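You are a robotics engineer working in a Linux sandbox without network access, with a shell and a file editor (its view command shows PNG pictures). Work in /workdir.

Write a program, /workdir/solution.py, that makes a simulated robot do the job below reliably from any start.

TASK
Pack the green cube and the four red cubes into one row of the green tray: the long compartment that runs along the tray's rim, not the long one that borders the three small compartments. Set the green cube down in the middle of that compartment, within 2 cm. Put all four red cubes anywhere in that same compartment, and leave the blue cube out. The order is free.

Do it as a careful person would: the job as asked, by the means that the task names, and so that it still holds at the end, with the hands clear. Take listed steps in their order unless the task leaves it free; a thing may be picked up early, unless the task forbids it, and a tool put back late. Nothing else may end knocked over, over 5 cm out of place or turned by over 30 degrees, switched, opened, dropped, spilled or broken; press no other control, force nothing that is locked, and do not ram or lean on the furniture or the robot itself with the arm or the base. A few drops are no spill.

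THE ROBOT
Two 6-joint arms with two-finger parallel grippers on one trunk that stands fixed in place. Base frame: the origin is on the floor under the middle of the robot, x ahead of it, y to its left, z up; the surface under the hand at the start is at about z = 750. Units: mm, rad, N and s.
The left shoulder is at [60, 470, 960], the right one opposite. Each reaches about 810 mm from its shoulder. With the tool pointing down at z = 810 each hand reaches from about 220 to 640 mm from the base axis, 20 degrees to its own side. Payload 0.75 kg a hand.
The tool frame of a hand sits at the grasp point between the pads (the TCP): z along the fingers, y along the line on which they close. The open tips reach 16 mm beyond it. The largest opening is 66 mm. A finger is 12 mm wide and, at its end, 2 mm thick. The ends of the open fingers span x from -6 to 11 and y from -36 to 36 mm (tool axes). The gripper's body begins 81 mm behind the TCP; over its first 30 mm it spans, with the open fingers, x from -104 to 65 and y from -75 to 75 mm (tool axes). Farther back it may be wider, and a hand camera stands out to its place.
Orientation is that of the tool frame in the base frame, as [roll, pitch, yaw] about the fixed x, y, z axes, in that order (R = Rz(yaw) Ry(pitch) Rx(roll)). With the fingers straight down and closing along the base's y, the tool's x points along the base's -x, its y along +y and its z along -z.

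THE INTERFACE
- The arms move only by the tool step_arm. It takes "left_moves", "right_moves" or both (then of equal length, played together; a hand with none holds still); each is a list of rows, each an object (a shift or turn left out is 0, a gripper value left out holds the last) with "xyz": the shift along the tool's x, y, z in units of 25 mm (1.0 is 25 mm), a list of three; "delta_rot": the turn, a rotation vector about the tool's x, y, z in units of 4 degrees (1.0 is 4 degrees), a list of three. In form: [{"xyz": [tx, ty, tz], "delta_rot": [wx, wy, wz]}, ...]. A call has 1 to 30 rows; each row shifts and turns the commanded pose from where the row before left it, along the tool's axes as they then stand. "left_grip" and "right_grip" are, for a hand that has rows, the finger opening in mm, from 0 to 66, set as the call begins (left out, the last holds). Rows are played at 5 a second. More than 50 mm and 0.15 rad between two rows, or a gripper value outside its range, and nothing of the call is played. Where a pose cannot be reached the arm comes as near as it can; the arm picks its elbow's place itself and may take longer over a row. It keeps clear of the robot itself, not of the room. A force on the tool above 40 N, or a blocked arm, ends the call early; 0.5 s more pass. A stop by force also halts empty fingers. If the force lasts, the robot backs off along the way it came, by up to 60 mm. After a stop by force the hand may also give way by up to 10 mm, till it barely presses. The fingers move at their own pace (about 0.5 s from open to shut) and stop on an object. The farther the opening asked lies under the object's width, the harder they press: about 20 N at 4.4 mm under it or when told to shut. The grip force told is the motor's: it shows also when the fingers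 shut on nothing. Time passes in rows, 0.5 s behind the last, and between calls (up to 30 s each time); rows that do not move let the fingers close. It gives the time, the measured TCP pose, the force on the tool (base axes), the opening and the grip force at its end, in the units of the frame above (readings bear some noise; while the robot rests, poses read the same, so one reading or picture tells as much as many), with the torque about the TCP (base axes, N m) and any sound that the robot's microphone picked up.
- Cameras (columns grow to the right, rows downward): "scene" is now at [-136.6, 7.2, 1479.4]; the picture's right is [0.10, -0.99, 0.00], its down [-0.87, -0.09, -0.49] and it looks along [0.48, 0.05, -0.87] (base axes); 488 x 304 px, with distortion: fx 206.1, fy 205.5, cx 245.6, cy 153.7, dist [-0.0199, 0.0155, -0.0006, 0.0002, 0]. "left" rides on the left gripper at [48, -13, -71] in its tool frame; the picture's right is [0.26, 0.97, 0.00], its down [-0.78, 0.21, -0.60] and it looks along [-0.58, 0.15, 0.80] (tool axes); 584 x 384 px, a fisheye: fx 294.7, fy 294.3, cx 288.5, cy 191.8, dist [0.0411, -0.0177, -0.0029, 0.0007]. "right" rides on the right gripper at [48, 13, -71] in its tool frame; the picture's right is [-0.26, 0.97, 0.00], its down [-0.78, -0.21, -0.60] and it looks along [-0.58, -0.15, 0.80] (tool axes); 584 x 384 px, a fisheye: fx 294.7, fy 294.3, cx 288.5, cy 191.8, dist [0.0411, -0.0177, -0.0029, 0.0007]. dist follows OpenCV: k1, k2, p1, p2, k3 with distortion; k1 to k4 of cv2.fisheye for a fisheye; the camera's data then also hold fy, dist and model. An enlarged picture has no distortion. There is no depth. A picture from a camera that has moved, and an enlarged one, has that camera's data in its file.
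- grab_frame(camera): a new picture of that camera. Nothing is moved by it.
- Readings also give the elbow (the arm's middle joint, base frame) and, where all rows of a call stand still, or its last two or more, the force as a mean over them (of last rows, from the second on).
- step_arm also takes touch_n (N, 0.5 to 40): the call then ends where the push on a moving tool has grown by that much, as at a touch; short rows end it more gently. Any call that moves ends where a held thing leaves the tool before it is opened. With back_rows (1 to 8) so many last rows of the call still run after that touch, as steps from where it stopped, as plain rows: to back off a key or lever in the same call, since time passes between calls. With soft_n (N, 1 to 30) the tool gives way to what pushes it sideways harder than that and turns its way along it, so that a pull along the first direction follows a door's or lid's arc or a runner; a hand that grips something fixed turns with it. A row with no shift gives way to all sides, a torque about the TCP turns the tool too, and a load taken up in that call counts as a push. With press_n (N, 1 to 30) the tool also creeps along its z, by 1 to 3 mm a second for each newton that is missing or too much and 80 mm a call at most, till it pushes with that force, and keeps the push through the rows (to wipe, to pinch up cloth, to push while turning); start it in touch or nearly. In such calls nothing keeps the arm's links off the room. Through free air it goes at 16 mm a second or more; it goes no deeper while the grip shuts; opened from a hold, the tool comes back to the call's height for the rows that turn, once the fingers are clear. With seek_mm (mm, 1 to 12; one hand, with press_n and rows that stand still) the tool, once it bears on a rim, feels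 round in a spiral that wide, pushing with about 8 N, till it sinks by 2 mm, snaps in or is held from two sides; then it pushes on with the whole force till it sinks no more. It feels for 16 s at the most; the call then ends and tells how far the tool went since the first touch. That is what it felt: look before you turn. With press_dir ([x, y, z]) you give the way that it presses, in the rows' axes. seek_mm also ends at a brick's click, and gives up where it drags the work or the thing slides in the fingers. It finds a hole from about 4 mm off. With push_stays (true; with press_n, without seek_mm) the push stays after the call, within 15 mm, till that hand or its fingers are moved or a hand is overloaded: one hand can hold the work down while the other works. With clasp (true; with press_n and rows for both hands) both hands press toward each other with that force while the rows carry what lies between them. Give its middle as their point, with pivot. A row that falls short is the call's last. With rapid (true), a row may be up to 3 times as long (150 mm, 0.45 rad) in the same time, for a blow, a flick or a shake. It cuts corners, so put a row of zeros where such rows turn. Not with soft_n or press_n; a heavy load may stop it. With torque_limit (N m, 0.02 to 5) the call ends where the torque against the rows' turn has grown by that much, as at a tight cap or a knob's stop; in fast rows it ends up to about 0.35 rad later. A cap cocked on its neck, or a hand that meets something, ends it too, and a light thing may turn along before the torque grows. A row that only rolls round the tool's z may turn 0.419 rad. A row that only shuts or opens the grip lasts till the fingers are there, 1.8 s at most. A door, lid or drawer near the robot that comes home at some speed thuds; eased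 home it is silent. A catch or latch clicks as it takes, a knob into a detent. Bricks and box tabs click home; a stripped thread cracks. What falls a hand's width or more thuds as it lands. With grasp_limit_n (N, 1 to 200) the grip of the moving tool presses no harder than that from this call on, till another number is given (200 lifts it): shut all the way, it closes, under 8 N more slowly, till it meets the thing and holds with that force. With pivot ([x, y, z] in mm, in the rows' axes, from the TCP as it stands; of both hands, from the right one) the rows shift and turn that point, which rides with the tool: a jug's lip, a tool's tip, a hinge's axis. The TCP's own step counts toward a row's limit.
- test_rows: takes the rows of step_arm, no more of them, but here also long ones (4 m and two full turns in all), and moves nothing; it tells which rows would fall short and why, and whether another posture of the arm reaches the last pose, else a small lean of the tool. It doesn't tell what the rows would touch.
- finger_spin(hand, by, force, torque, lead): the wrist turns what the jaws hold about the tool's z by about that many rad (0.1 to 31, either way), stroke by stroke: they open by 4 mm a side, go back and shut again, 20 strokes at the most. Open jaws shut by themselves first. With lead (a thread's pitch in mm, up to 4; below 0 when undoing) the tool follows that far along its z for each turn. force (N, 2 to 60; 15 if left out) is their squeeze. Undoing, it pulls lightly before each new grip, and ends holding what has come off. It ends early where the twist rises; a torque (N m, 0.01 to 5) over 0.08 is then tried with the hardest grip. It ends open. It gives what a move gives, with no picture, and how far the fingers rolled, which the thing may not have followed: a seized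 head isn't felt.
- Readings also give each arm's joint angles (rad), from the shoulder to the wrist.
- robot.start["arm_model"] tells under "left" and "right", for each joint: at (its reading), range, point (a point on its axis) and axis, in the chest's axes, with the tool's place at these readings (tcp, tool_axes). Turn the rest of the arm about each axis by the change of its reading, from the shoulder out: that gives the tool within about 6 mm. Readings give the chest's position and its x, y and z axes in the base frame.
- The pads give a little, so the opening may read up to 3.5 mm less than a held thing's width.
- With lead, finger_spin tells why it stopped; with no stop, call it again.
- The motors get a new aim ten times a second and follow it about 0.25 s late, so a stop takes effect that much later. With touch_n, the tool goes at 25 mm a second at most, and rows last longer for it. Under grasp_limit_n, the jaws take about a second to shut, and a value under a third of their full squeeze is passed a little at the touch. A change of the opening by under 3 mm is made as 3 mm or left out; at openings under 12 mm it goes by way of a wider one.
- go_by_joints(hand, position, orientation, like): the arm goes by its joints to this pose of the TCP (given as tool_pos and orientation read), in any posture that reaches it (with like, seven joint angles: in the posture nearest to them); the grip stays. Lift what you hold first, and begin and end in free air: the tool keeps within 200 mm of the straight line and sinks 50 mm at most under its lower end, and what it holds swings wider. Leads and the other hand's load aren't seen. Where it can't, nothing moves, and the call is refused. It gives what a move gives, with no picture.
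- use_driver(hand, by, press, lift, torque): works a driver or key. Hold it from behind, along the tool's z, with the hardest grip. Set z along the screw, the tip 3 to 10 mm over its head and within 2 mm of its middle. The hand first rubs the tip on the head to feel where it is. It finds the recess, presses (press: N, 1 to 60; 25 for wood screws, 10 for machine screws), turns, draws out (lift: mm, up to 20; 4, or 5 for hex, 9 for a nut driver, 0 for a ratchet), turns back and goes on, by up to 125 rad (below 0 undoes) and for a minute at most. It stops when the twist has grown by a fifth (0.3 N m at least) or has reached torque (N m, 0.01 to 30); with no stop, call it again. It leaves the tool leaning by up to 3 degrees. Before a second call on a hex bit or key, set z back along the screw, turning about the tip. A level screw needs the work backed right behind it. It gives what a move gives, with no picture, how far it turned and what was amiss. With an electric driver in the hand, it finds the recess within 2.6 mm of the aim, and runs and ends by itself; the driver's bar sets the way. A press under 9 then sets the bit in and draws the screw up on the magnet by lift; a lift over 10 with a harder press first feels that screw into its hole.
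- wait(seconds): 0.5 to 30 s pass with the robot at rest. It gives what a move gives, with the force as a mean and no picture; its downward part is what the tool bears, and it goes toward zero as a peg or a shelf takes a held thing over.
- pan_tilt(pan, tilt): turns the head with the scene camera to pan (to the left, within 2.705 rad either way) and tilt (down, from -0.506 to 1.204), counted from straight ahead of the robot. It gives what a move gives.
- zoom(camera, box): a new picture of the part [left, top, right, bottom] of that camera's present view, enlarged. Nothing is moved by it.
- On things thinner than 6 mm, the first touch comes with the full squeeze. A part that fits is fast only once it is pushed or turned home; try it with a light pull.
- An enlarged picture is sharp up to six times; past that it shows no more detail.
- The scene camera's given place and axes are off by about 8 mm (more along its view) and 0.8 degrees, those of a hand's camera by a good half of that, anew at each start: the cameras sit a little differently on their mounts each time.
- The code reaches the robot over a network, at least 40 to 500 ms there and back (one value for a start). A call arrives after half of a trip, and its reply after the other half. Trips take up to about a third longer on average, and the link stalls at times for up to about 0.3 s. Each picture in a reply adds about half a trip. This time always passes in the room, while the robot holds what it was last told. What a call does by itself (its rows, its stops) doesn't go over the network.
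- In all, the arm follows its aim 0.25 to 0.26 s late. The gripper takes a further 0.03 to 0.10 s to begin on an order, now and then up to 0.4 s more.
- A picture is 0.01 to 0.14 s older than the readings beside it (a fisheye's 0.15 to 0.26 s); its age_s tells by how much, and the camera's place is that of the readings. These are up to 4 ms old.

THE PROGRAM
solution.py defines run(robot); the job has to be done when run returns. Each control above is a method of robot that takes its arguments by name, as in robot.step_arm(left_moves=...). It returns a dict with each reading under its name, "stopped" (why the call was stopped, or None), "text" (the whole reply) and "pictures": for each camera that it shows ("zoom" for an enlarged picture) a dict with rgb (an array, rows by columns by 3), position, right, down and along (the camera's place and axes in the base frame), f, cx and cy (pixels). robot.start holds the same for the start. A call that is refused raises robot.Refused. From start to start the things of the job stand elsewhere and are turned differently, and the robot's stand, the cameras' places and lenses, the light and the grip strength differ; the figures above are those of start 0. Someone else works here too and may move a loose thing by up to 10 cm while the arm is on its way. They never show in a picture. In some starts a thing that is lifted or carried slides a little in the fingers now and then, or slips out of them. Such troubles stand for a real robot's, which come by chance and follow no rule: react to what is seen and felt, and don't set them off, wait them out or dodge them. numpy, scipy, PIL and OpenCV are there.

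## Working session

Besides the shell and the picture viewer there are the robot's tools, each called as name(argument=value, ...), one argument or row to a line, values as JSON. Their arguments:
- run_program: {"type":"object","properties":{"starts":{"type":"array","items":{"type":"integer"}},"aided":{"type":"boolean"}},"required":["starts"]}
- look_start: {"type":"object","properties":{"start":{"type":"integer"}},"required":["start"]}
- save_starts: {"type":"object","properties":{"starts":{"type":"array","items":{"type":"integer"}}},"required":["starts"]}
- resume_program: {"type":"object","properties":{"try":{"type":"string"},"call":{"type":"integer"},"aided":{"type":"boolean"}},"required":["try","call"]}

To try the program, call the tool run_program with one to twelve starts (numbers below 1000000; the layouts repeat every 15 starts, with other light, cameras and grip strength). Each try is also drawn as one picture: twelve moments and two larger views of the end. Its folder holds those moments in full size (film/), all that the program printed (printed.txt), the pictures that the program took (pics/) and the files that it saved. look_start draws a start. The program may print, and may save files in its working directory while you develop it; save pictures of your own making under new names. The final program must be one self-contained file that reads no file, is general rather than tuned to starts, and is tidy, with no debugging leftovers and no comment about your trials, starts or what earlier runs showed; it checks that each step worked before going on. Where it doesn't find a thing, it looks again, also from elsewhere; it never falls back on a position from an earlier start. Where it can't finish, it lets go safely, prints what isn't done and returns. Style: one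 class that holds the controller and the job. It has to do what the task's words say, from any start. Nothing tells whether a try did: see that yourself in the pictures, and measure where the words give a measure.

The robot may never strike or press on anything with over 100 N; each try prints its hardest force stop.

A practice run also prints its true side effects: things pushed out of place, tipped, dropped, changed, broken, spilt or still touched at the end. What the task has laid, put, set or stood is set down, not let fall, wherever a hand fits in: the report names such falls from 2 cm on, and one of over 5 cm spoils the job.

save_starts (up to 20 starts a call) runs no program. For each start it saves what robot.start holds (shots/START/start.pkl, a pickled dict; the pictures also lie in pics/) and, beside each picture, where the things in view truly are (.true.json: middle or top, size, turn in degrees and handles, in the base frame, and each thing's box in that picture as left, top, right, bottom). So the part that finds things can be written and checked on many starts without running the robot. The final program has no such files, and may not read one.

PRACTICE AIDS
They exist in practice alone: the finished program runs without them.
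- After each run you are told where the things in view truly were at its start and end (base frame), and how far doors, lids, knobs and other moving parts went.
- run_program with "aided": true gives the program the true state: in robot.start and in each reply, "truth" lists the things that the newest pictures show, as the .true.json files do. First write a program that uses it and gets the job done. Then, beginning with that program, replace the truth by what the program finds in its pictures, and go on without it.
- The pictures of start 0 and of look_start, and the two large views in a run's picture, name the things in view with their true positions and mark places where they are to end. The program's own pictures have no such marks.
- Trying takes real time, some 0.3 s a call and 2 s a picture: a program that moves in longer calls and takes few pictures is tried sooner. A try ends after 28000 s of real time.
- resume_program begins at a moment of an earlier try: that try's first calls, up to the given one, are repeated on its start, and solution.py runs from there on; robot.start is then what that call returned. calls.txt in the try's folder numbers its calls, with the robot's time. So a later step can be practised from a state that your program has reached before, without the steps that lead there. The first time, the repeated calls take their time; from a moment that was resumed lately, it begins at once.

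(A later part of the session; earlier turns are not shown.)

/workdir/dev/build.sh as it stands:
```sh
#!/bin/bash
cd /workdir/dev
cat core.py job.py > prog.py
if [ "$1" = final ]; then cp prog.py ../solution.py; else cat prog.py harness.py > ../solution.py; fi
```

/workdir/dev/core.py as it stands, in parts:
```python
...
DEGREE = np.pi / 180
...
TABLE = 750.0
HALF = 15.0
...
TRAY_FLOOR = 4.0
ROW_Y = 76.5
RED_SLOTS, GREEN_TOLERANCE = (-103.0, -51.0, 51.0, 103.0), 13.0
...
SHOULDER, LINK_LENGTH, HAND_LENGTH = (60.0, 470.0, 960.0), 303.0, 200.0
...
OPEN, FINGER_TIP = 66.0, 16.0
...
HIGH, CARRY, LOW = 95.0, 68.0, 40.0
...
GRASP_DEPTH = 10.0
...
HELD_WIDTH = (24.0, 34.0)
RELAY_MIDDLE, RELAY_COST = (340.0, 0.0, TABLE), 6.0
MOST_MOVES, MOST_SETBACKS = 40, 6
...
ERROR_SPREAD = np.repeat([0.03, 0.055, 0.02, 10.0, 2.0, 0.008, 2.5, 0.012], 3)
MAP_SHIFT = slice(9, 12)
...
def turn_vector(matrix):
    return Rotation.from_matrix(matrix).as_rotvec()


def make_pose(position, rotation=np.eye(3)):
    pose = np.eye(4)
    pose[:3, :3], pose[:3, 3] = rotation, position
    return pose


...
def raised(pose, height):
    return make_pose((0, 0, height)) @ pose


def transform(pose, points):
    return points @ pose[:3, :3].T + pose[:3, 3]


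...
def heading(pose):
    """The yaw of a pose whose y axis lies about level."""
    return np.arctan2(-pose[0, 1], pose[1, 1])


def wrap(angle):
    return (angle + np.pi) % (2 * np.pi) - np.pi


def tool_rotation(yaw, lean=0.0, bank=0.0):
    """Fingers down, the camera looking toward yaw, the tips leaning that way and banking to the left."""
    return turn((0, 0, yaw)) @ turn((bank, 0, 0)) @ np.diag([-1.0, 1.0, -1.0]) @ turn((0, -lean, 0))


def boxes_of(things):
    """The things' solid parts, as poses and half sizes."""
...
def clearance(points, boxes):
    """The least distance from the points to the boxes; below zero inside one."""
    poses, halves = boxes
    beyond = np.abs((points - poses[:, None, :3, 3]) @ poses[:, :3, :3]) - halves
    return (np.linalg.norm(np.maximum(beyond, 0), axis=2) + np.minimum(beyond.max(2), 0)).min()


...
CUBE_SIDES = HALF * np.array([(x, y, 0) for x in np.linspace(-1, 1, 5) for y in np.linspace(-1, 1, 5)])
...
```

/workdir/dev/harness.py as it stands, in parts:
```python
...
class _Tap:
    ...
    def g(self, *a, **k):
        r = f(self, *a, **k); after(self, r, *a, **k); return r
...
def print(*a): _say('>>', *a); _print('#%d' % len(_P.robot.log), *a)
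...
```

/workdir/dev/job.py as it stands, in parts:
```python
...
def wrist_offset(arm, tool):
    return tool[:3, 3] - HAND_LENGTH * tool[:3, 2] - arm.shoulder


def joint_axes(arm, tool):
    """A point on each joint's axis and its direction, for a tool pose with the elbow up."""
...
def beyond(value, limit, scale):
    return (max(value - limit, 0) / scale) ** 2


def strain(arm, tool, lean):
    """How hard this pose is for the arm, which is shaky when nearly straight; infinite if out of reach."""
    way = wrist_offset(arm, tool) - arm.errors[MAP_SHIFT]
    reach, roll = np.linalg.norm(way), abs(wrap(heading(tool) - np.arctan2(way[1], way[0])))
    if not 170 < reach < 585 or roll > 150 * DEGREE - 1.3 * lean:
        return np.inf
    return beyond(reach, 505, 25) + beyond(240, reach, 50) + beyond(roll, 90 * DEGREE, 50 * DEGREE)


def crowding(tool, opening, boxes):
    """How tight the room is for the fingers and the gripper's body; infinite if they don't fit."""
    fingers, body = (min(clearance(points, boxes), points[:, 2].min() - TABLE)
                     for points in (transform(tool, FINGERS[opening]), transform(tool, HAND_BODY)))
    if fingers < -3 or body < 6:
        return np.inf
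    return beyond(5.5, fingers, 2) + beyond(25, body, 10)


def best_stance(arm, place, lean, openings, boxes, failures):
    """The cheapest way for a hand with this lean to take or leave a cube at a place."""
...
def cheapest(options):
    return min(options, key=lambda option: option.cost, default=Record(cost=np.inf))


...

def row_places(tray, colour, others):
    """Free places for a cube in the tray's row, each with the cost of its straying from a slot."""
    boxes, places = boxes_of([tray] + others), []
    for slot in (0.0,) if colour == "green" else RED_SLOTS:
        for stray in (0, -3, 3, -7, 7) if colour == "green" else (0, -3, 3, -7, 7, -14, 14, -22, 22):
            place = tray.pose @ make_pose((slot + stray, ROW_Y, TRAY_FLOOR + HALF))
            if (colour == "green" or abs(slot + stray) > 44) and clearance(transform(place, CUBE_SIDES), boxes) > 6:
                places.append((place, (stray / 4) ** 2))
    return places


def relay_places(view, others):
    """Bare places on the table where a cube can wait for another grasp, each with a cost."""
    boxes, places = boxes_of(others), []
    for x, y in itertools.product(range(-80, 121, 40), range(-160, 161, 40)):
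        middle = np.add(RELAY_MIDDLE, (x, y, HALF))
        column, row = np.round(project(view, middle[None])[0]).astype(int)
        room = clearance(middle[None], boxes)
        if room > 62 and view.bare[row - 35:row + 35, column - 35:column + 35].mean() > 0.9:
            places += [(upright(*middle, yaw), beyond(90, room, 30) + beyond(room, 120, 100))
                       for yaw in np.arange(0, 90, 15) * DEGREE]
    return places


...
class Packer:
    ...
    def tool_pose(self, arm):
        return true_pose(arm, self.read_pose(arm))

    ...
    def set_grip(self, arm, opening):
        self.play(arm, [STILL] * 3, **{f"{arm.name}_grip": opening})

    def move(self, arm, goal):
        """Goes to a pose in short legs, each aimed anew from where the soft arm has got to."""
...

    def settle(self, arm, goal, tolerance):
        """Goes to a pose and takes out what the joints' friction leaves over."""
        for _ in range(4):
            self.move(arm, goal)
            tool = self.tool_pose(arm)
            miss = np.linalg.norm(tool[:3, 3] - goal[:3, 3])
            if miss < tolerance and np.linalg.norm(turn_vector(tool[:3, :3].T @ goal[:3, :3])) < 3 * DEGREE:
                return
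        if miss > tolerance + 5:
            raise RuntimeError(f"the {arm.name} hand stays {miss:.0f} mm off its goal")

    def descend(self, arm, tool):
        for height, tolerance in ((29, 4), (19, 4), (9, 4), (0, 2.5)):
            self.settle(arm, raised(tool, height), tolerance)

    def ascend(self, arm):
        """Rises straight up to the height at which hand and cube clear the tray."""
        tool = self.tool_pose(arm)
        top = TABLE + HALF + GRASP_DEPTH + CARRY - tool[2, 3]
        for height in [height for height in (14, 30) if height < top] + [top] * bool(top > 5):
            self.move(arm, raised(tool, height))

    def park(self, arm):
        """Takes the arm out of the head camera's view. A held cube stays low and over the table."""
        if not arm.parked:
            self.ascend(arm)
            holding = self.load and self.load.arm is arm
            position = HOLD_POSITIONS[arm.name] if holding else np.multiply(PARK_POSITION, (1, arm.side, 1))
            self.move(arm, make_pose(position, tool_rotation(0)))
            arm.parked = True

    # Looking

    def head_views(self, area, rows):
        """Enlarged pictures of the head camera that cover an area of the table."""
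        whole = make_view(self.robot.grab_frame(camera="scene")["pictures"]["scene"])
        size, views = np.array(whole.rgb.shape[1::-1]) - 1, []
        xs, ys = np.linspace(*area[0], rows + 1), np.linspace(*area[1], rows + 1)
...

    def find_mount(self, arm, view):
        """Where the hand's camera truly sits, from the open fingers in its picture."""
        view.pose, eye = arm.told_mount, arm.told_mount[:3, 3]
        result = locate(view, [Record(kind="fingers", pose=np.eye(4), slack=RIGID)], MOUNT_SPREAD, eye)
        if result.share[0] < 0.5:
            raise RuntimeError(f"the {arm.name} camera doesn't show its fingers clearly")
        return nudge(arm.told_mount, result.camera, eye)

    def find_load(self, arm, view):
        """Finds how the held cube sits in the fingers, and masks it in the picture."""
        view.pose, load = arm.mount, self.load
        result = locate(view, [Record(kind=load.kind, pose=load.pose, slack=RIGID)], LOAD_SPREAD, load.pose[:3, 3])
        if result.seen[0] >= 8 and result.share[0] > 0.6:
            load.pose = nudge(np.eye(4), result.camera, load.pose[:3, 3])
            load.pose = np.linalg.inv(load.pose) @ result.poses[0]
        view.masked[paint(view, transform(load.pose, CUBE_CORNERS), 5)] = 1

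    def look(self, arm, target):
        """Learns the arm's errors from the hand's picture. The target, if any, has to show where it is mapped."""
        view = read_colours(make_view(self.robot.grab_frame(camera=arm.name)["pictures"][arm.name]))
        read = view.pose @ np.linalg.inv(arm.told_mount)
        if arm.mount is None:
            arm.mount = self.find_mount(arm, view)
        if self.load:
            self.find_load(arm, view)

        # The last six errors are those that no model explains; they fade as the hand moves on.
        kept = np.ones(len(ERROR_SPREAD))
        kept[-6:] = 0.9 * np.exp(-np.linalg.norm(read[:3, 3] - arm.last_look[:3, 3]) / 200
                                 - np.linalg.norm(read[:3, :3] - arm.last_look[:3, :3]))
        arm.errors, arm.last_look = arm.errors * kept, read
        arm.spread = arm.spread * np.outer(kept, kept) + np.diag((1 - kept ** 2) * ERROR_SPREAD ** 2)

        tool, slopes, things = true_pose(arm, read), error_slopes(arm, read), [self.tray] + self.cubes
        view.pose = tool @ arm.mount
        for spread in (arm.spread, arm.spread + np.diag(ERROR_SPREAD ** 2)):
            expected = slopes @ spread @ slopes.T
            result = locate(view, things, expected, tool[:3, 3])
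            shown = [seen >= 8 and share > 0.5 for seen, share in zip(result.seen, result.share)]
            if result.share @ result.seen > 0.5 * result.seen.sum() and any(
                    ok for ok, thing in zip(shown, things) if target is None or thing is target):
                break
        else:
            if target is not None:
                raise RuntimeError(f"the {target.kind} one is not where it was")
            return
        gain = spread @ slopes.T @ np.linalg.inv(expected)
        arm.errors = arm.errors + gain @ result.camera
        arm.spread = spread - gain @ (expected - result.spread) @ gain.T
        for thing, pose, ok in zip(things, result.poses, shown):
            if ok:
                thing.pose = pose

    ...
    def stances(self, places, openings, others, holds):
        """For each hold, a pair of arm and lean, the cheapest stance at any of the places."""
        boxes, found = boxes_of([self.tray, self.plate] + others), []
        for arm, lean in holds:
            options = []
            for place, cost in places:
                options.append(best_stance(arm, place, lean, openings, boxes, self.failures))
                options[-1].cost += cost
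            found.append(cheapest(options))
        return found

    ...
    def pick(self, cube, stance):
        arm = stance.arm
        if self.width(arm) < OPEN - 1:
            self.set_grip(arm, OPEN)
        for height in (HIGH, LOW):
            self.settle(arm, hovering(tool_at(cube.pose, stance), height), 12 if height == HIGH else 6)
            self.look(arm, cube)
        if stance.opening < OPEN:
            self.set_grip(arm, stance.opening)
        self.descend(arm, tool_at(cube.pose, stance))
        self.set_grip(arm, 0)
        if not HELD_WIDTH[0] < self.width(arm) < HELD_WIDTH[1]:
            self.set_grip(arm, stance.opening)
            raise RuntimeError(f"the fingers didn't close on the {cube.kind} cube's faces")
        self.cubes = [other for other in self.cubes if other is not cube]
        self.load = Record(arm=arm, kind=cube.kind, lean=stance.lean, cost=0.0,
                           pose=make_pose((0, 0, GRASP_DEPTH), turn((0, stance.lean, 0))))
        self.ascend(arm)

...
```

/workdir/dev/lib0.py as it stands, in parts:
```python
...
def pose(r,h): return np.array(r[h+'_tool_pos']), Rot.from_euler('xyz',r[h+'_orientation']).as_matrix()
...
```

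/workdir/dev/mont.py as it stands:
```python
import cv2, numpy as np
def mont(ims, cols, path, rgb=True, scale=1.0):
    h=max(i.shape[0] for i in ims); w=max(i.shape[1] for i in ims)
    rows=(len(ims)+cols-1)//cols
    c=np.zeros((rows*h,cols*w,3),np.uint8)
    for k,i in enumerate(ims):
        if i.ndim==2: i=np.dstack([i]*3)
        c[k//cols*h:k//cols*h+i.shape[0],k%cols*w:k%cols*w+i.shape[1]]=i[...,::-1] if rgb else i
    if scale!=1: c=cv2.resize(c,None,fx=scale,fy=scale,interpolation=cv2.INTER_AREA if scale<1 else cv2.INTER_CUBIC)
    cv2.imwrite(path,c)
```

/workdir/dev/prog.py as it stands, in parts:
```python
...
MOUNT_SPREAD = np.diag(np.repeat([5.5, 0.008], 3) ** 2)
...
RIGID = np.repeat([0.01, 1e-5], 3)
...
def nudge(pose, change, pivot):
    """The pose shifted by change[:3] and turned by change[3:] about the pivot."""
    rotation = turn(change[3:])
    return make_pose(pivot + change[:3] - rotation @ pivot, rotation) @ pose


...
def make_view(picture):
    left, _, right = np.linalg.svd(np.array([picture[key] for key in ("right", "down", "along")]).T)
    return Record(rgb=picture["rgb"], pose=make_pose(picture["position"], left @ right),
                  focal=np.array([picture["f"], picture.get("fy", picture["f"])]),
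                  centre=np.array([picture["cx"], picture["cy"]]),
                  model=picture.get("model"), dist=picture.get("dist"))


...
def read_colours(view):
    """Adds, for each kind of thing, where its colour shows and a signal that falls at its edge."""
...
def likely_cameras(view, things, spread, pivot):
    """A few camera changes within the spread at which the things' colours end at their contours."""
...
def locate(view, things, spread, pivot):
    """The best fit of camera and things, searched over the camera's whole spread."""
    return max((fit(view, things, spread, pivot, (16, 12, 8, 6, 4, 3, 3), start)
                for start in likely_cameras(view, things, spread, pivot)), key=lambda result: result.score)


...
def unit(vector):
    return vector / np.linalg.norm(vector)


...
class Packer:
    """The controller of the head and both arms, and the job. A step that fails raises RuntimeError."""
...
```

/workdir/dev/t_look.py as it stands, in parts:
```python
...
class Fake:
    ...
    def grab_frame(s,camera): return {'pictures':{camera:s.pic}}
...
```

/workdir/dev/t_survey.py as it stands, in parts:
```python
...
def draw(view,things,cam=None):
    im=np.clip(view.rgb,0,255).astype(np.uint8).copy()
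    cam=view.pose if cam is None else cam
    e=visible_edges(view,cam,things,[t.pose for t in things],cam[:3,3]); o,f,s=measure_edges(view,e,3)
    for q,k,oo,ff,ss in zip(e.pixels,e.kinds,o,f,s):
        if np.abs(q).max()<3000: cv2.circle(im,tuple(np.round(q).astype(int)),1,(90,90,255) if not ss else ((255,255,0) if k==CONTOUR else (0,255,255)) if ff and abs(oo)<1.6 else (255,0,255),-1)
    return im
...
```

```bash
cd /workdir && sed -n '/SURVEY#199/,/SURVEY#237/p' runs/007_start6/trace.txt | cut -c1-150; sed -n '/SURVEY#335/,/SURVEY#377/p' runs/007_start9/trace.txt | sed -n '/PUT/,$p' | cut -c1-150; grep -h fingers runs/007_*/trace.txt; grep -A8 -m1 'PICK.*left' runs/007_start9/trace.txt | cut -c1-150
```

```text
SURVEY#199 t=221 tray [584.4  -6.9] 134.8 gT[ 1.4 77.6] rT[57.7 74. ] r[ 417.1 -206.7] rT[-51.4  78.2] r[ 448.6 -179.7] b[ 542. -291.]
  PICK red right@[ 417.1 -206.7] hd47 lean35 bank0 d327 op66.0 c7.2
        mv#201 r [ 386.7 -238.9  868.2] miss [-4.6 -2.6 -3.5] [-0.3  0.7 -0.3] F [-7.9 -5.9  4.8] w 65.8
      fit#202 tray [-0.7 -1.3  0.9] [ 0.2  0.  -0.1] t87/88 g19/19 r16/17 r31/31 r19/19 r24/24 b42/42
        mv#203 r [ 413.1 -211.   813.2] miss [ 0.1 -2.6 -1.6] [-1.4  0.4 -0. ] F [-8.3 -5.7  7.5] w 65.8
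      fit#204 tray [1.3 1.  0.5] [ 0.3 -0.3  0. ] t75/75 g16/16 r14/14 r32/32 r16/16 r23/23 b42/42
        mv#205 r [ 412.9 -210.6  802.3] miss [ 0.2 -3.4 -1.1] [-1.5  1.2 -0.5] F [-0.7 -3.2  3.7] w 65.8
        mv#206 r [ 412.9 -210.6  792.3] miss [-1.5 -0.8 -1.9] [-0.6  0.4  0.7] F [-0.8  1.5  1.7] w 65.8
        mv#207 r [ 412.9 -210.6  782.3] miss [-1.2 -1.2 -0.3] [-0.1  0.7 -0.1] F [-0.6  1.6  1.9] w 65.8
        mv#208 r [ 412.9 -210.6  773.3] miss [-1.  -2.3 -1.7] [-0.2  0.4 -0.3] F [-4.  -1.4  3.7] w 65.8
        mv#209 r [ 412.9 -210.6  773.3] miss [-0.8 -0.7 -1.1] [-0.2 -0.  -0. ] F [-2.7 -1.9  5.1] w 65.8
    grip#210 0 -> 28.8 33.1 [ 412.8 -210.5  772.6]
        mv#211 r [ 412.8 -210.5  786.6] miss [ -1.4  -0.8 -12.6] [-0.6  0.4  0. ] F [  9.5   6.2 -12.5] w 28.8
        mv#212 r [ 412.8 -210.5  802.6] miss [-4.2 -1.5 -4.1] [-0.4  0.6 -0.4] F [ 11.    7.  -10.3] w 28.8
        mv#213 r [ 412.8 -210.5  843. ] miss [-2.5 -5.7 -3.8] [-1.1  1.3 -0.5] F [-1.1  2.8 -8.2] w 28.8
  PUT final right@[ 602.6 -133.9] hd45 lean35 bank0 d522 op34.0 c3.3
        mv#215 r [ 598.5 -137.9  845.2] miss [1.4 0.5 1.2] [-0.   0.   0.2] F [-19.  -11.    1.5] w 28.8
      fit#216 red [ 6.6 -0.   1.6] [ 0.8  0.4 -0.5] r33/39
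      load [-6.6 -0.   8.3]
      fit#216 tray [ 0.2 -0.4 -0.4] [-0.4  0.1  0.1] t70/87 g18/18 r12/12 r14/20 r0/0 b0/0
        mv#217 r [ 595.1 -141.2  818.4] miss [3.3 0.8 3.5] [ 0.2 -0.3 -0.1] F [3.1 3.2 4.9] w 28.8
      fit#218 red [-0.1 -0.   0.1] [-0.2  0.  -0.2] r33/39
      load [-6.5 -0.   8.2]
      fit#218 tray [ 1.2  0.1 -0.2] [-0.1  0.1  0. ] t44/56 g26/26 r5/5 r19/29 r0/0 b0/0
        mv#219 r [ 594.9 -141.2  801.3] miss [ 1.  -2.1 -0.3] [-0.1 -0.1 -0.3] F [-6.2 -4.2  4.3] w 28.8
        mv#220 r [ 594.9 -141.2  791.3] miss [-0.7 -0.8 -0.2] [-0.1  0.2 -0.5] F [-0.5 -1.5  5.8] w 28.8
        mv#221 r [ 594.9 -141.2  781.3] miss [-1.8  0.6 -1.3] [0.  0.3 0.3] F [-4.8 -2.9  6.3] w 28.8
        mv#222 r [ 594.9 -141.2  772.3] miss [-1.2  1.7  1.7] [ 0.1 -0.1  0.4] F [-14.4  -9.1   8. ] w 28.8
        mv#223 r [ 594.9 -141.2  772.3] miss [-0.9  2.1  1.5] [ 0.2 -0.1  0.5] F [-14.7  -6.9   8.9] w 28.8
        mv#224 r [ 594.9 -141.2  772.3] miss [1.  1.1 1.6] [ 0.  -0.2 -0.1] F [-14.3  -6.7   9.9] w 28.8
    grip#225 34.0 -> 33.6 0.0 [ 596.3 -140.6  772.1]
        mv#226 r [ 596.3 -140.6  786.1] miss [ -0.8  -1.2 -14.1] [-0.2  0.3  0.1] F [ 0.8  2.3 -3. ] w 33.6
        mv#227 r [ 596.3 -140.6  802.1] miss [ -3.3  -5.7 -17.7] [-1.2  1.9 -0.4] F [ 8.   5.4 -9.7] w 33.9
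        mv#228 r [ 596.3 -140.6  843. ] miss [ 0.6 -2.   1.1] [ 0.  -0.2 -0.5] F [13.2  6.9 -7.6] w 33.9
        mv#232 r [ 300. -520.  970.] miss [0.1 1.1 0. ] [ 0.2 -0.  -0.1] F [13.4  0.6  0.8] w 33.9
SURVEY#237 t=266 tray [585.6 -15.5] 134.8 gT[ 3.6 76.9] r[ 448.6 -179.8] rT[59.9 72.9] rT[-98.1  74.9] rT[-48.4  77.5] b[ 542. -291.]
  PUT final left@[424.4 199.9] hd-5 lean0 bank0 d454 op38.0 c0.7
        mv#356 l [424.4 199.9 846.9] miss [-0.9  0.5  1.8] [-0.4  0.   0.4] F [-1.  -0.5 -6.5] w 28.7
      fit#357 red [2.4 4.7 1.8] [ 0.4 -1.7  0.8] r34/41
      load [-2.5 -4.7  8.3]
      fit#357 tray [-1.8 -0.  -0.5] [ 0.1 -0.2 -0.2] t76/76 g36/42 r25/34 r24/35 r12/36 b0/0
        mv#358 l [422.3 204.9 823.9] miss [ 3.  -3.1 14.8] [-1.1 -1.5  0. ] F [ 3.8 -2.5  6.6] w 28.7
        mv#359 l [422.3 204.9 823.9] miss [ 0.7  0.6 -0.9] [-0.   0.   0.1] F [-2.  -0.7  5.1] w 28.7
      fit#360 red [ 0.2  0.1 -0.1] [-0.6 -1.6 -0.3] r35/41
      load [-2.8 -4.8  8.5]
      fit#360 tray [0.2 1.  0.3] [-0.  -0.   0.1] t69/70 g39/42 r21/27 r11/21 r16/35 b0/0
        mv#361 l [422.1 205.  807.4] miss [2.1 0.3 1.6] [-0.1  0.   0.3] F [ 4.  -1.3  5.8] w 28.7
        mv#362 l [422.1 205.  797.4] miss [ 0.4 -0.4 -0. ] [ 0.1 -0.2 -0.1] F [ 4.2 -1.4  6.5] w 28.7
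        mv#363 l [422.1 205.  787.4] miss [-1.8  0.8 -0.1] [ 0.  -0.1 -0.1] F [ 2.9 -2.8  5.6] w 28.7
        mv#364 l [422.1 205.  778.4] miss [-3.7  1.8 -0.3] [ 0.5  0.6 -0. ] F [-14.7  10.6   9.6] w 28.7
        mv#365 l [422.1 205.  778.4] miss [-0.5 -0.  -0. ] [0.3 0.2 0. ] F [-13.7   8.3   7.9] w 28.7
    grip#366 38.0 -> 37.8 0.1 [421.5 205.1 778.2]
        mv#367 l [421.5 205.1 792.2] miss [ -2.3   1.4 -13.4] [ 0.3  0.9 -0.2] F [-7.2  5.7 -4.7] w 37.8
        mv#368 l [421.5 205.1 808.2] miss [-1.2  1.9 -7.8] [ 0.7  1.  -0. ] F [-2.9  1.7 -9.3] w 37.8
        mv#369 l [421.5 205.1 843. ] miss [0.1 1.4 0.1] [-0.3 -0.5  0.3] F [ 1.7 -0.6 -8.6] w 37.8
        mv#372 l [300. 520. 970.] miss [-1.6 -0.7 -1.6] [-0.4  0.1 -0.1] F [ 9.9  0.7 -1.9] w 37.8
SURVEY#377 t=458 tray [498.7 137.7] 85.0 gT[ 3.7 78.9] rT[-98.5  77.7] rT[-48.9  76.6] rT[104.9  77. ] rT[56.2 80.5] b[ 582.  -165.5]
      fit#18 fingers [-4.8 -0.4  2.1] [ 0.1 -0.2 -0.1] f67/68
      fit#133 fingers [ 0.1 -3.4 -0.7] [ 0.2 -0.1 -0.1] f68/68
      fit#18 fingers [-0.7  5.9  0.1] [-0.1 -0.  -0. ] f57/68
      fit#56 fingers [-2.2  1.1  1.5] [ 0.  -0.2  0. ] f68/68
      fit#19 fingers [ 0.5 -0.6 -1.8] [-0.4 -0.2  0.4] f36/68
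      fit#178 fingers [-4.1  4.3  3.6] [-0.2 -0.1  0.1] f62/68
      fit#17 fingers [ 2.2  1.3 -0.2] [ 0.2 -0.  -0.3] f57/68
      fit#94 fingers [-9.8  4.4  2.7] [ 0.3 -0.  -0.2] f62/68
      fit#16 fingers [-5.  -0.8  2.1] [-0.1 -0.   0.5] f65/68
      fit#57 fingers [ 3.1 -1.1 -2.8] [ 0.  -0.2  0. ] f61/68
      fit#19 fingers [ 1.6  4.6 -3.6] [-0.1  0.1 -0. ] f48/68
      fit#15 fingers [-4.7 -0.2 -1.5] [-0.1 -0.   0.1] f57/68
      fit#17 fingers [-11.   -5.7   8.9] [-0.1  0.1  0.2] f65/68
      fit#180 fingers [ 1.4 -3.5  2. ] [0.1 0.1 0.1] f58/68
      fit#16 fingers [-2.5 -0.7  5. ] [-0.2 -0.   0.3] f65/68
      fit#18 fingers [ 0.8 -3.  -0. ] [-0.1  0.  -0.2] f64/68
      fit#93 fingers [-0.2  5.3  2.4] [ 0.1 -0.1 -0.2] f60/68
      fit#18 fingers [-5.7 -5.3 -5.3] [ 0.2 -0.2 -0.6] f49/68
      fit#56 fingers [0.3 3.  0.9] [-0.2  0.1  0.4] f68/68
      fit#17 fingers [-0.9  0.9 -2.5] [-0.3  0.   0.2] f67/68
      fit#55 fingers [-0.1 -2.1 -4. ] [ 0.4  0.1 -0.3] f38/68
  PICK red left@[260.9  -1.2] hd-134 lean12 bank0 d497 op66.0 c0.1
        mv#54 l [270.5   8.7 869.8] miss [ 0.5 -1.7  0.2] [ 0.  -0.1  0. ] F [-10.4  19.4  -1.1] w 66.1
      fit#55 fingers [-0.1 -2.1 -4. ] [ 0.4  0.1 -0.3] f38/68
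      fit#55 tray [ 10.4 -12.3  -3.4] [-2.4  1.5 -0.4] t0/0 g27/27 r29/29 r26/28 r42/42 r15/15 b0/0
        mv#56 l [261.6   1.5 814.8] miss [ 0.7 -3.8  5.5] [-0.5 -0.1 -0.1] F [ 3.3 -3.9  6.8] w 66.1
        mv#57 l [261.6   1.5 814.8] miss [-0.7  0.3 -0.8] [-0.1  0.1 -0.2] F [ 1.5 -5.1  6.5] w 66.1
      fit#58 tray [ 0.6 -1.7 -1.8] [0.1 0.1 0.1] t3/3 g1/1 r8/8 r18/18 r42/42 r8/8 b0/0
        mv#59 l [261.4   1.  803.8] miss [-0.3  0.3  0.5] [ 0.1 -0.  -0.2] F [ 1.  -3.9  6.1] w 66.1
        mv#60 l [261.4   1.  793.8] miss [-0.  -0.5  0.1] [ 0.1  0.1 -0.1] F [ 1.7 -2.6  6.3] w 66.1
```

```bash
cd /workdir/dev && cat > t_fing.py <<'E'
from prog import *
import pickle,sys
from t_survey import draw
from mont import mont
np.set_printoptions(suppress=True, precision=2, linewidth=200)
ims=[]
for spec in sys.argv[1:]:
    run,i=spec.split(':'); st,L=pickle.load(open(f'../runs/{run}/log.pkl','rb'))
    name,kw,r=L[int(i)-1]; P=Packer(Record(start=st)); arm=[a for a in P.arms if a.name==kw['camera']][0]
    v=read_colours(make_view(r['pictures'][arm.name])); v.pose=arm.told_mount; eye=v.pose[:3,3]
    th=[Record(kind='fingers',pose=np.eye(4),slack=RIGID)]
    res=locate(v,th,MOUNT_SPREAD,eye); print(spec,res.camera,res.share,[s[:3] for s in likely_cameras(v,th,MOUNT_SPREAD,eye)])
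    v.rgb=(255*(v.rgb/255.)**.6)
    ims.append(cv2.resize(draw(v,th,nudge(v.pose,res.camera,eye))[60:330,100:500],None,fx=2,fy=2))
mont(ims,2,'../pics/t.png',scale=1)
E
python3 t_fing.py 007_start9:55 007_start11:19 007_start3:19 007_start8:18
```

```text
007_start9:55 [-0.09 -2.05 -4.03  0.01  0.   -0.  ] [0.56] [array([-0.06, -2.03,  0.13]), array([-7.69,  5.28, 14.33]), array([  3.03,  -6.94, -10.71])]
007_start11:19 [ 0.53 -0.64 -1.77 -0.01 -0.    0.01] [0.53] [array([0., 0., 0.]), array([  6.3 ,   0.84, -15.78]), array([-6.07, -2.12, -3.96])]
007_start3:19 [ 1.65  4.64 -3.57 -0.    0.   -0.  ] [0.71] [array([ 3.22,  3.66, -4.79]), array([0.15, 8.58, 6.05]), array([-1.69,  0.87, 12.13])]
007_start8:18 [-5.65 -5.32 -5.33  0.   -0.   -0.01] [0.72] [array([-4.62, -4.13, -2.82]), array([-6.28, -3.32,  9.32]), array([ -1.57,  -9.  , -13.69])]
```

View /workdir/pics/t.png

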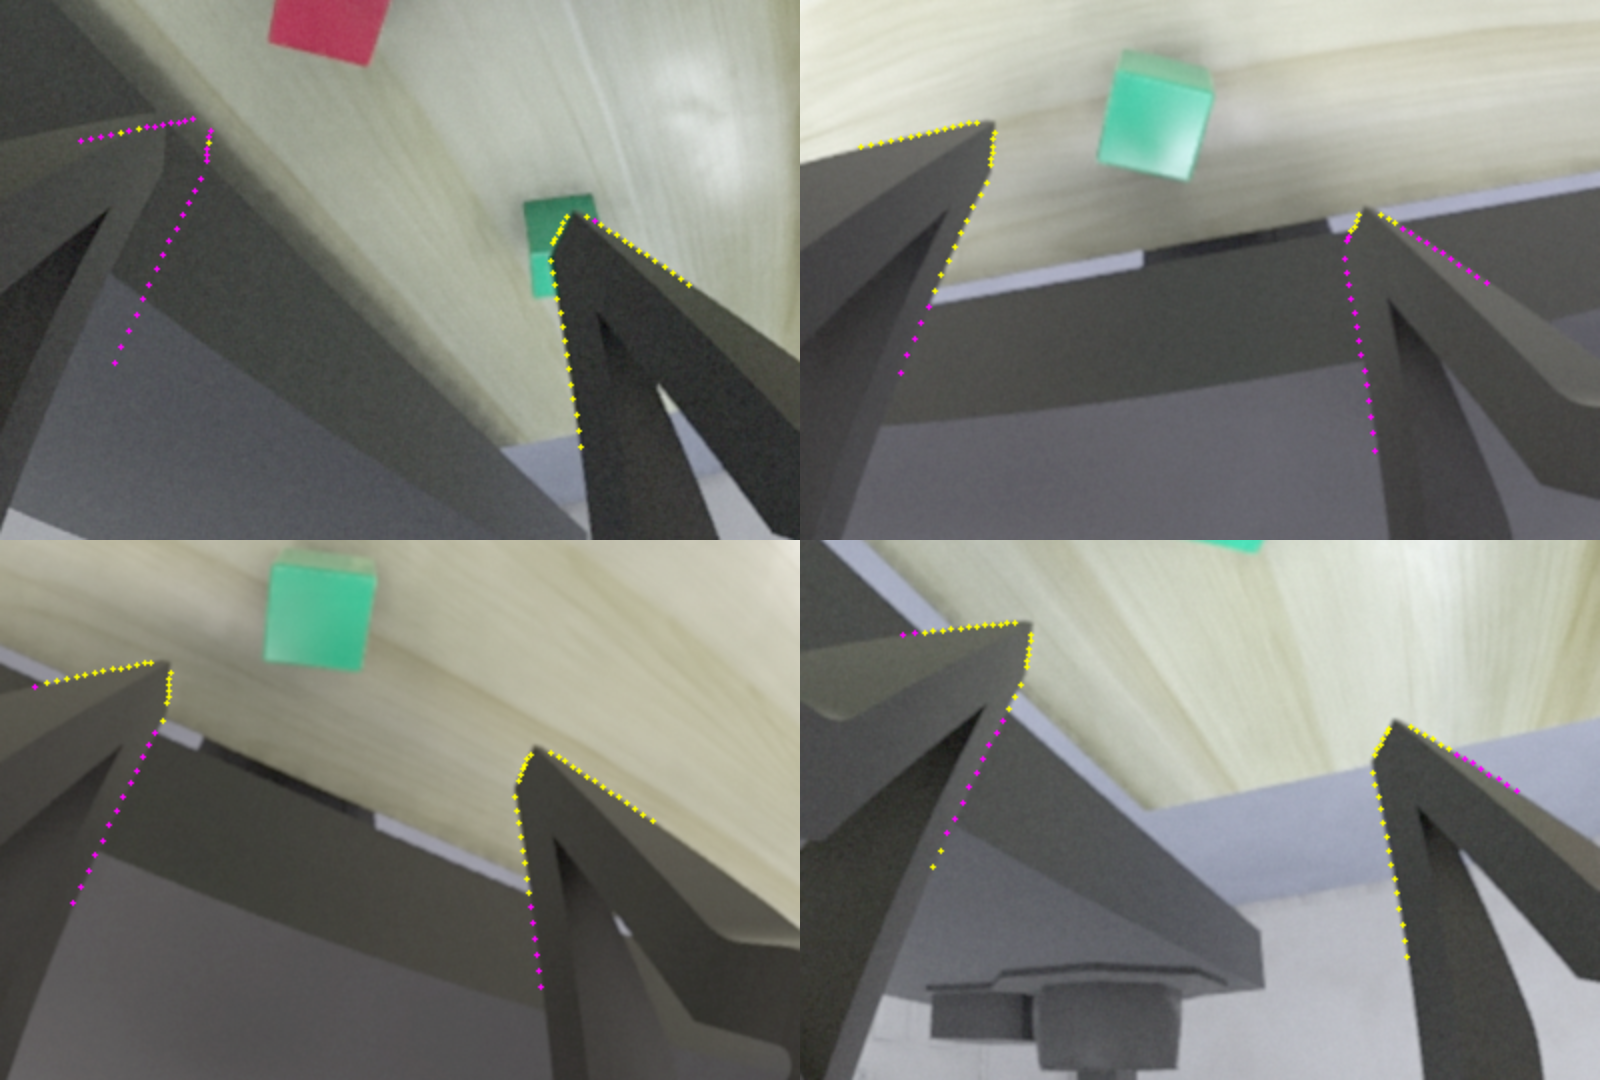

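```bash
cd /workdir/dev && cat > t_stats.py <<'E'
from prog import *
import pickle,sys,glob,re
np.set_printoptions(suppress=True, precision=1, linewidth=200)
for n in range(15):
    st=pickle.load(open(f'../shots/{n}/start.pkl','rb')); P=Packer(Record(start=st)); out=[]
    for arm in P.arms:
        v=read_colours(make_view(st['pictures'][arm.name])); v.pose=arm.told_mount; eye=v.pose[:3,3]
        res=locate(v,[Record(kind='fingers',pose=np.eye(4),slack=RIGID)],MOUNT_SPREAD,eye); out.append('%s %.2f'%(res.camera[:3],res.share[0]))
    print(n,out)
A=[[],[],[]]; S=[]
for f in glob.glob('../runs/007_*/trace.txt'):
    L=open(f).read().split('\n')
    for i,l in enumerate(L):
        if 'grip#' in l and ' 66.0 ->' not in l and all('mv#' in x for x in L[i+1:i+4]):
            for k in range(3):
                m=re.findall(r'\[([^\]]*)\]',L[i+1+k]); g=np.array(m[0].split(),float); e=np.array(m[1].split(),float)
                u=unit(g[:2]-(60,470 if ' l [' in L[i+1+k] else -470)); A[k].append([e[:2]@u,u[0]*e[1]-u[1]*e[0],e[2]])
        m=re.search(r'fit#\d+ tray.* t(\d+)/(\d+)',l)
        if m and int(m[2])>=8: S.append(int(m[1])/int(m[2]))
for a in A: print(np.percentile(a,[5,50,95],axis=0).T.tolist())
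print(np.percentile(S,[0,1,5,10,25,50]).round(2).tolist())
E
python3 t_stats.py
```

```text
0 ['[-3.7  1.8 -3.8] 1.00', '[-4.9 -2.2  2.8] 1.00']
1 ['[-4.8 -0.3  1.9] 0.96', '[ 0.1 -3.3 -0.7] 1.00']
2 ['[-4.5 -1.2 -2. ] 0.99', '[-0.8 -1.9  3.9] 1.00']
3 ['[ 1.7  4.5 -3.4] 0.87', '[-6.  -2.5 -6.7] 0.99']
4 ['[-4.6  0.1 -1.4] 0.93', '[-2.9  0.7  1.1] 0.97']
5 ['[-11.   -5.7   8.8] 1.00', '[ 1.5 -3.6  2. ] 0.97']
6 ['[-5.5 -1.8  4.4] 1.00', '[-2.5 -0.7  5. ] 0.94']
7 ['[ 0.9 -3.   0.1] 0.90', '[-0.2  5.2  2.5] 0.99']
8 ['[-5.6 -5.3 -5.3] 0.99', '[0.4 2.9 0.8] 0.94']
9 ['[-4.5  2.5  6.6] 1.00', '[-0.9  0.9 -2.5] 1.00']
10 ['[-0.6  5.7  0.1] 0.99', '[-2.3  1.   1.4] 0.91']
11 ['[ 0.2 -0.9 -1.6] 0.99', '[-4.1  4.5  3.4] 0.71']
12 ['[ 2.2  1.3 -0.1] 0.99', '[-9.8  4.1  2.5] 1.00']
13 ['[ 3.  -0.9 -2.8] 1.00', '[-5.1 -0.8  2. ] 0.85']
14 ['[-13.8  -0.3   9.1] 0.96', '[ 8.1  0.9 -3.4] 0.74']
[[-5.798435861094437, -3.6189045820539, -1.5260765499594393], [-0.8904037778342212, 0.09048888081647632, 0.9517246264527937], [-15.965, -14.0, -12.004999999999999]]
[[-7.169162887278618, -3.9871928151305287, -0.9350102753282217], [-1.2631813572027908, 0.04664768880988174, 1.0988200453240389], [-16.33, -8.55, -1.2]]
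[[-3.6431793764793765, -0.9135598757207591, 0.8471076830865858], [-1.1346340397244428, 0.03910804948041374, 1.3371828287926915], [-4.265, -0.6499999999999999, 1.7]]
[0.67, 0.78, 0.86, 0.92, 0.97, 1.0]
```

```bash
cd /workdir/dev && cat > sub.py <<'E'
def sub(f,pairs):
    s=open(f).read()
    for a,b in pairs:
        assert s.count(a)==1,(f,a,s.count(a))
        s=s.replace(a,b)
    open(f,'w').write(s)
def between(f,a,b,new):
    s=open(f).read(); i=s.index(a); j=s.index(b,i)
    open(f,'w').write(s[:i]+new+s[j:])
E
python3 - <<'E'
from sub import *
between('job.py','def strain(','def crowding(','''def strain(arm, tool, lean):
    """How hard this pose is for the arm, which is shaky with a straight elbow or wrist; infinite if too hard."""
    way = wrist_offset(arm, tool) - arm.errors[MAP_SHIFT]
    reach, roll = np.linalg.norm(way), abs(wrap(heading(tool) - np.arctan2(way[1], way[0])))
    if reach > 585 or roll > 150 * DEGREE - 1.3 * lean:
        return np.inf
    bend = np.arcsin(reach / (2 * LINK_LENGTH)) + np.arcsin(way[2] / reach) - lean
    if bend < 11 * DEGREE:
        return np.inf
    return beyond(reach, 505, 25) + beyond(26 * DEGREE, bend, 7 * DEGREE) + beyond(roll, 90 * DEGREE, 50 * DEGREE)


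''')
between('job.py','def row_places(','def relay_places(','''def row_places(tray, colour, others):
    """Free places for a cube in the tray's row, each with the cost of its straying from a slot."""
    slots, strays = ((0.0,), STRAYS[:5]) if colour == "green" else (RED_SLOTS, STRAYS)
    boxes, places = boxes_of([tray] + others), []
    for slot, along, across in itertools.product(slots, strays, (0, -6, 6)):
        place = tray.pose @ make_pose((slot + along, ROW_Y + across, TRAY_FLOOR + HALF))
        if (colour == "green" or abs(slot + along) > 44) and clearance(transform(place, CUBE_SIDES), boxes) > 6:
            places.append((place, (along / 4) ** 2 + (across / 12) ** 2))
    return places


''')
between('job.py','    def settle(','    def park(','''    def settle(self, arm, goal, tolerance):
        """Goes to a pose and takes out what the joints' friction leaves over."""
        for _ in range(3):
            self.move(arm, goal)
            tool = self.tool_pose(arm)
            miss = np.linalg.norm(tool[:3, 3] - goal[:3, 3])
            if miss < tolerance and np.linalg.norm(turn_vector(tool[:3, :3].T @ goal[:3, :3])) < 3 * DEGREE:
                return
        if miss > tolerance + 4.5:
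            raise RuntimeError(f"the {arm.name} hand stays {miss:.0f} mm off its goal")

    def descend(self, arm, tool):
        """Goes down in short steps. The last is not corrected sideways, which would drag what it touches."""
        for height, tolerance in ((28, 4), (16, 4), (6, 2.5)):
            self.settle(arm, raised(tool, height), tolerance)
        for _ in range(2):
            self.move(arm, tool)
            gap = self.tool_pose(arm)[2, 3] - tool[2, 3]
            if gap < 2:
                return
            tool = raised(self.tool_pose(arm), -gap)
        if gap > 6:
            raise RuntimeError(f"something holds the {arm.name} hand up")

    def ascend(self, arm):
        """Rises till hand and cube clear the tray. The wrist moves before the stiffer joints do, so it is held back."""
        tool = self.tool_pose(arm)
        points, axes = joint_axes(arm, tool)
        held_back = nudge(tool, np.concatenate([np.zeros(3), -DEGREE * axes[1]]), points[-1])
        rise = TABLE + HALF + GRASP_DEPTH + CARRY - tool[2, 3]
        for height in (14, 30):
            if height < rise:
                self.move(arm, raised(held_back, height))
        if rise > 5:
            self.move(arm, raised(tool, rise))

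''')
between('job.py','    def find_mount(','    def find_load(','''    def hand_view(self, arm):
        return read_colours(make_view(self.robot.grab_frame(camera=arm.name)["pictures"][arm.name]))

    def find_mount(self, arm):
        """Finds where the hand's camera truly sits, from a picture of the open fingers before a light ground."""
        view, eye = read_colours(make_view(self.robot.start["pictures"][arm.name])), arm.told_mount[:3, 3]
        for place in (None, (380, 200, 0), (380, 100, -50), (300, 250, 30)):
            if place:
                x, y, yaw = np.multiply(place, (1, arm.side, arm.side * DEGREE))
                self.move(arm, make_pose((x, y, TABLE + 160), tool_rotation(yaw)))
                view = self.hand_view(arm)
            view.pose = arm.told_mount
            result = locate(view, [Record(kind="fingers", pose=np.eye(4), slack=RIGID)], MOUNT_SPREAD, eye)
            if result.share[0] > 0.8:
                arm.mount = nudge(arm.told_mount, result.camera, eye)
                return
        raise RuntimeError(f"the {arm.name} camera doesn't show its fingers clearly")

''')
sub('job.py',[
('''        view = read_colours(make_view(self.robot.grab_frame(camera=arm.name)["pictures"][arm.name]))
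        read = view.pose @ np.linalg.inv(arm.told_mount)
        if arm.mount is None:
            arm.mount = self.find_mount(arm, view)
''','''        view = self.hand_view(arm)
        read = view.pose @ np.linalg.inv(arm.told_mount)
'''),
('''            self.set_grip(arm, OPEN)
        for height''','''            self.set_grip(arm, OPEN)
        if arm.mount is None:
            self.find_mount(arm)
        for height'''),
('''        for spread in (arm.spread, arm.spread + np.diag(ERROR_SPREAD ** 2)):
            expected = slopes @ spread @ slopes.T
            result = locate(view, things, expected, tool[:3, 3])
            shown = [seen >= 8 and share > 0.5 for seen, share in zip(result.seen, result.share)]
            if result.share @ result.seen > 0.5 * result.seen.sum() and any(
                    ok for ok, thing in zip(shown, things) if target is None or thing is target):
                break
        else:
            if target is not None:
                raise RuntimeError(f"the {target.kind} one is not where it was")
            return
        gain = spread @ slopes.T @ np.linalg.inv(expected)
        arm.errors = arm.errors + gain @ result.camera
        arm.spread = spread - gain @ (expected - result.spread) @ gain.T
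''','''        expected = slopes @ arm.spread @ slopes.T
        result = locate(view, things, expected, tool[:3, 3])
        shown = [seen >= 8 and share > 0.5 for seen, share in zip(result.seen, result.share)]
        if result.share @ result.seen < 0.6 * result.seen.sum() or not any(
                ok for ok, thing in zip(shown, things) if target is None or thing is target):
            if target is None:
                return
            arm.spread = arm.spread + np.diag(ERROR_SPREAD ** 2) / 4
            raise RuntimeError(f"the {target.kind} one is not where it was")
        gain = arm.spread @ slopes.T @ np.linalg.inv(expected)
        arm.errors = arm.errors + gain @ result.camera
        arm.spread = arm.spread - gain @ (expected - result.spread) @ gain.T
'''),
('''            for place, cost in places:
                options.append(best_stance(arm, place, lean, openings, boxes, self.failures))
                options[-1].cost += cost
            found.append(cheapest(options))''','''            for place, cost in places:
                if cost < cheapest(options).cost:
                    options.append(best_stance(arm, place, lean, openings, boxes, self.failures))
                    options[-1].cost += cost
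            found.append(cheapest(options))'''),
])
sub('core.py',[("RELAY_MIDDLE, RELAY_COST","STRAYS = (0, -3, 3, -7, 7, -14, 14, -22, 22)\nRELAY_MIDDLE, RELAY_COST")])
E
./build.sh; (python3 t_plan.py 0 1 2 3 4 5 6 7 > /tmp/a.txt &  python3 t_plan.py 8 9 10 11 12 13 14 > /tmp/b.txt; wait); cat /tmp/a.txt /tmp/b.txt | grep -E 'layout|STUCK|ln35|b-?10|op34' | cut -c1-130
```

```text
layout 0
   r l@[424.  51.] hd-90 ln12 b0 d523 op66 c0.6 -> l@[469. 366.] hd-75 ln12 b0 d403 op34 c0.5 51.0 1.1 1.3s
   r l@[424.  12.] hd-88 ln12 b10 d529 op66 c3.2 -> l@[371. 340.] hd-75 ln12 b0 d313 op34 c0.9 -51.0 4.1 1.1s
layout 1
   g l@[320. -79.] hd-108 ln12 b10 d551 op66 c5.7 -> l@[447. 270.] hd-63 ln12 b0 d401 op38 c0.1 -0.0 5.8 2.5s
   r l@[300.  40.] hd-105 ln0 b0 d493 op66 c0.0 -> l@[493. 293.] hd-63 ln0 b0 d468 op34 c0.4 51.0 0.4 0.1s
layout 2
   r r@[ 476. -161.] hd84 ln24 b0 d465 op66 c0.4 -> r@[380.  27.] hd-1 ln24 b10 d521 op34 c4.1 -100.0 4.5 1.9s
   r l@[260.   0.] hd-150 ln0 b0 d511 op66 c0.2 -> l@[381.  76.] hd-1 ln0 b0 d508 op34 c0.4 -51.0 0.6 0.2s
layout 3
   r l@[474.  68.] hd-90 ln24 b0 d521 op66 c0.8 -> l@[565. 408.] hd78 ln24 b0 d509 op34 c1.0 51.0 1.8 2.6s
   r l@[474.  29.] hd-88 ln24 b0 d544 op66 c2.7 -> l@[464. 423.] hd-102 ln24 b0 d423 op34 c1.5 -51.0 4.2 2.4s
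   r l@[476. -10.] hd-87 ln24 b10 d548 op66 c5.8 -> l@[615. 391.] hd78 ln24 b-10 d528 op34 c4.4 103.0 10.3 2.5s
layout 4
   r l@[526. 111.] hd-96 ln12 b10 d535 op66 c3.8 -> l@[557. 480.] hd20 ln12 b0 d456 op38 c0.1 -103.0 3.8 5.5s
   r l@[524.  72.] hd-90 ln24 b10 d532 op66 c4.0 -> l@[615. 337.] hd20 ln24 b0 d502 op34 c1.0 51.0 5.1 4.8s
   r l@[524.  33.] hd-88 ln24 b10 d554 op66 c6.8 -> l@[580. 433.] hd20 ln24 b0 d445 op34 c1.2 -51.0 7.9 3.8s
   r l@[526.  -6.] hd-87 ln35 b10 d559 op66 c8.2 -> l@[633. 288.] hd20 ln35 b0 d511 op34 c3.6 103.0 11.9 1.9s
layout 5
   r l@[532.  69.] hd-96 ln12 b10 d566 op66 c8.1 -> l@[390. 275.] hd2 ln12 b0 d348 op38 c0.1 -103.0 8.2 6.2s
   r r@[533. -47.] hd93 ln35 b-10 d542 op66 c5.6 -> r@[300.  80.] hd105 ln35 b0 d512 op56 c1.6 relay 13.2 4.5s
   r l@[530.  31.] hd-90 ln35 b10 d544 op66 c5.9 -> l@[420. 120.] hd45 ln35 b0 d515 op56 c1.6 relay 13.5 3.0s
   r r@[530.  -8.] hd2 ln35 b10 d554 op66 c7.3 -> r@[300.  80.] hd105 ln35 b0 d512 op56 c1.6 relay 14.8 1.7s
layout 6
   g r@[256.  37.] hd147 ln35 b0 d533 op66 c2.4 -> r@[525. -41.] hd45 ln35 b0 d513 op38 c2.6 0.0 5.0 3.2s
   r r@[ 441. -158.] hd45 ln24 b0 d408 op66 c1.7 -> r@[561. -77.] hd45 ln24 b0 d552 op34 c4.3 -51.0 6.0 5.5s
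   r r@[ 414. -186.] hd48 ln24 b0 d370 op66 c3.7 -> r@[452.  32.] hd45 ln24 b0 d552 op34 c4.7 103.0 8.4 3.6s
   r r@[ 387. -215.] hd138 ln24 b0 d438 op66 c0.9 -> r@[ 598. -114.] hd45 ln24 b0 d561 op34 c6.2 -103.0 7.1 0.6s
layout 7
   r l@[479.  19.] hd-96 ln24 b10 d536 op66 c4.4 -> l@[460. 108.] hd-100 ln24 b0 d499 op34 c1.0 -51.0 5.4 5.2s
   r r@[477. -58.] hd92 ln35 b0 d513 op66 c1.5 -> r@[309. 141.] hd80 ln35 b0 d543 op34 c4.6 103.0 6.2 4.5s
   r l@[477. -19.] hd0 ln35 b-10 d547 op66 c6.3 -> l@[508.  99.] hd-100 ln35 b0 d533 op34 c4.4 -100.0 10.7 1.3s
layout 8
   g l@[296. -87.] hd-128 ln24 b10 d538 op66 c4.6 -> l@[499. 321.] hd44 ln24 b0 d431 op38 c1.0 0.0 5.6 5.2s
layout 9
layout 10
   g l@[295. -82.] hd-26 ln12 b-10 d544 op66 c4.7 -> l@[456. 249.] hd-66 ln12 b0 d420 op38 c0.1 -0.0 4.8 4.2s
   r r@[513. -69.] hd90 ln24 b-10 d525 op66 c3.5 -> r@[300.  40.] hd90 ln24 b0 d488 op56 c0.5 relay 10.2 2.0s
   r r@[515. -31.] hd84 ln35 b0 d546 op66 c3.5 -> r@[260.  80.] hd120 ln35 b0 d517 op56 c1.8 relay 11.6 0.9s
layout 11
   g l@[230.  19.] hd-116 ln12 b-10 d481 op56 c3.5 -> l@[532. 272.] hd6 ln12 b0 d474 op38 c0.2 0.0 3.8 2.7s
   r l@[474.  34.] hd-90 ln24 b0 d543 op66 c2.6 -> l@[543. 170.] hd6 ln24 b0 d504 op34 c1.2 103.0 3.8 3.3s
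   r l@[474.  -6.] hd-88 ln24 b10 d544 op66 c5.3 -> l@[533. 323.] hd6 ln24 b0 d418 op34 c1.8 -51.0 7.1 2.9s
layout 12
   r l@[463.  19.] hd-96 ln12 b10 d549 op66 c5.4 -> l@[325. 176.] hd3 ln12 b0 d370 op38 c0.1 -103.0 5.5 4.7s
layout 13
   g l@[ 320. -132.] hd-59 ln35 b0 d537 op66 c4.5 -> l@[540.  53.] hd-60 ln35 b0 d524 op38 c1.8 -0.0 6.3 6.1s
   r l@[300. -40.] hd-90 ln24 b0 d488 op66 c0.4 -> l@[448.   6.] hd-60 ln24 b0 d521 op34 c1.6 103.0 2.0 4.5s
   r l@[ 300. -120.] hd-90 ln35 b0 d528 op66 c1.8 -> l@[584.  78.] hd-60 ln35 b0 d546 op34 c4.2 -51.0 5.9 0.7s
   r l@[260. -40.] hd-135 ln35 b0 d512 op66 c1.6 -> l@[627. 103.] hd-60 ln35 b0 d571 op34 c10.1 -100.0 11.7 0.5s
layout 14
   r l@[474. 102.] hd-88 ln12 b0 d525 op66 c0.7 -> l@[501. 284.] hd-90 ln12 b0 d463 op34 c0.5 -51.0 1.2 0.2s
   r l@[476.  64.] hd-87 ln12 b10 d525 op66 c2.9 -> l@[399. 284.] hd-90 ln12 b0 d368 op34 c0.5 51.0 3.4 0.1s
```

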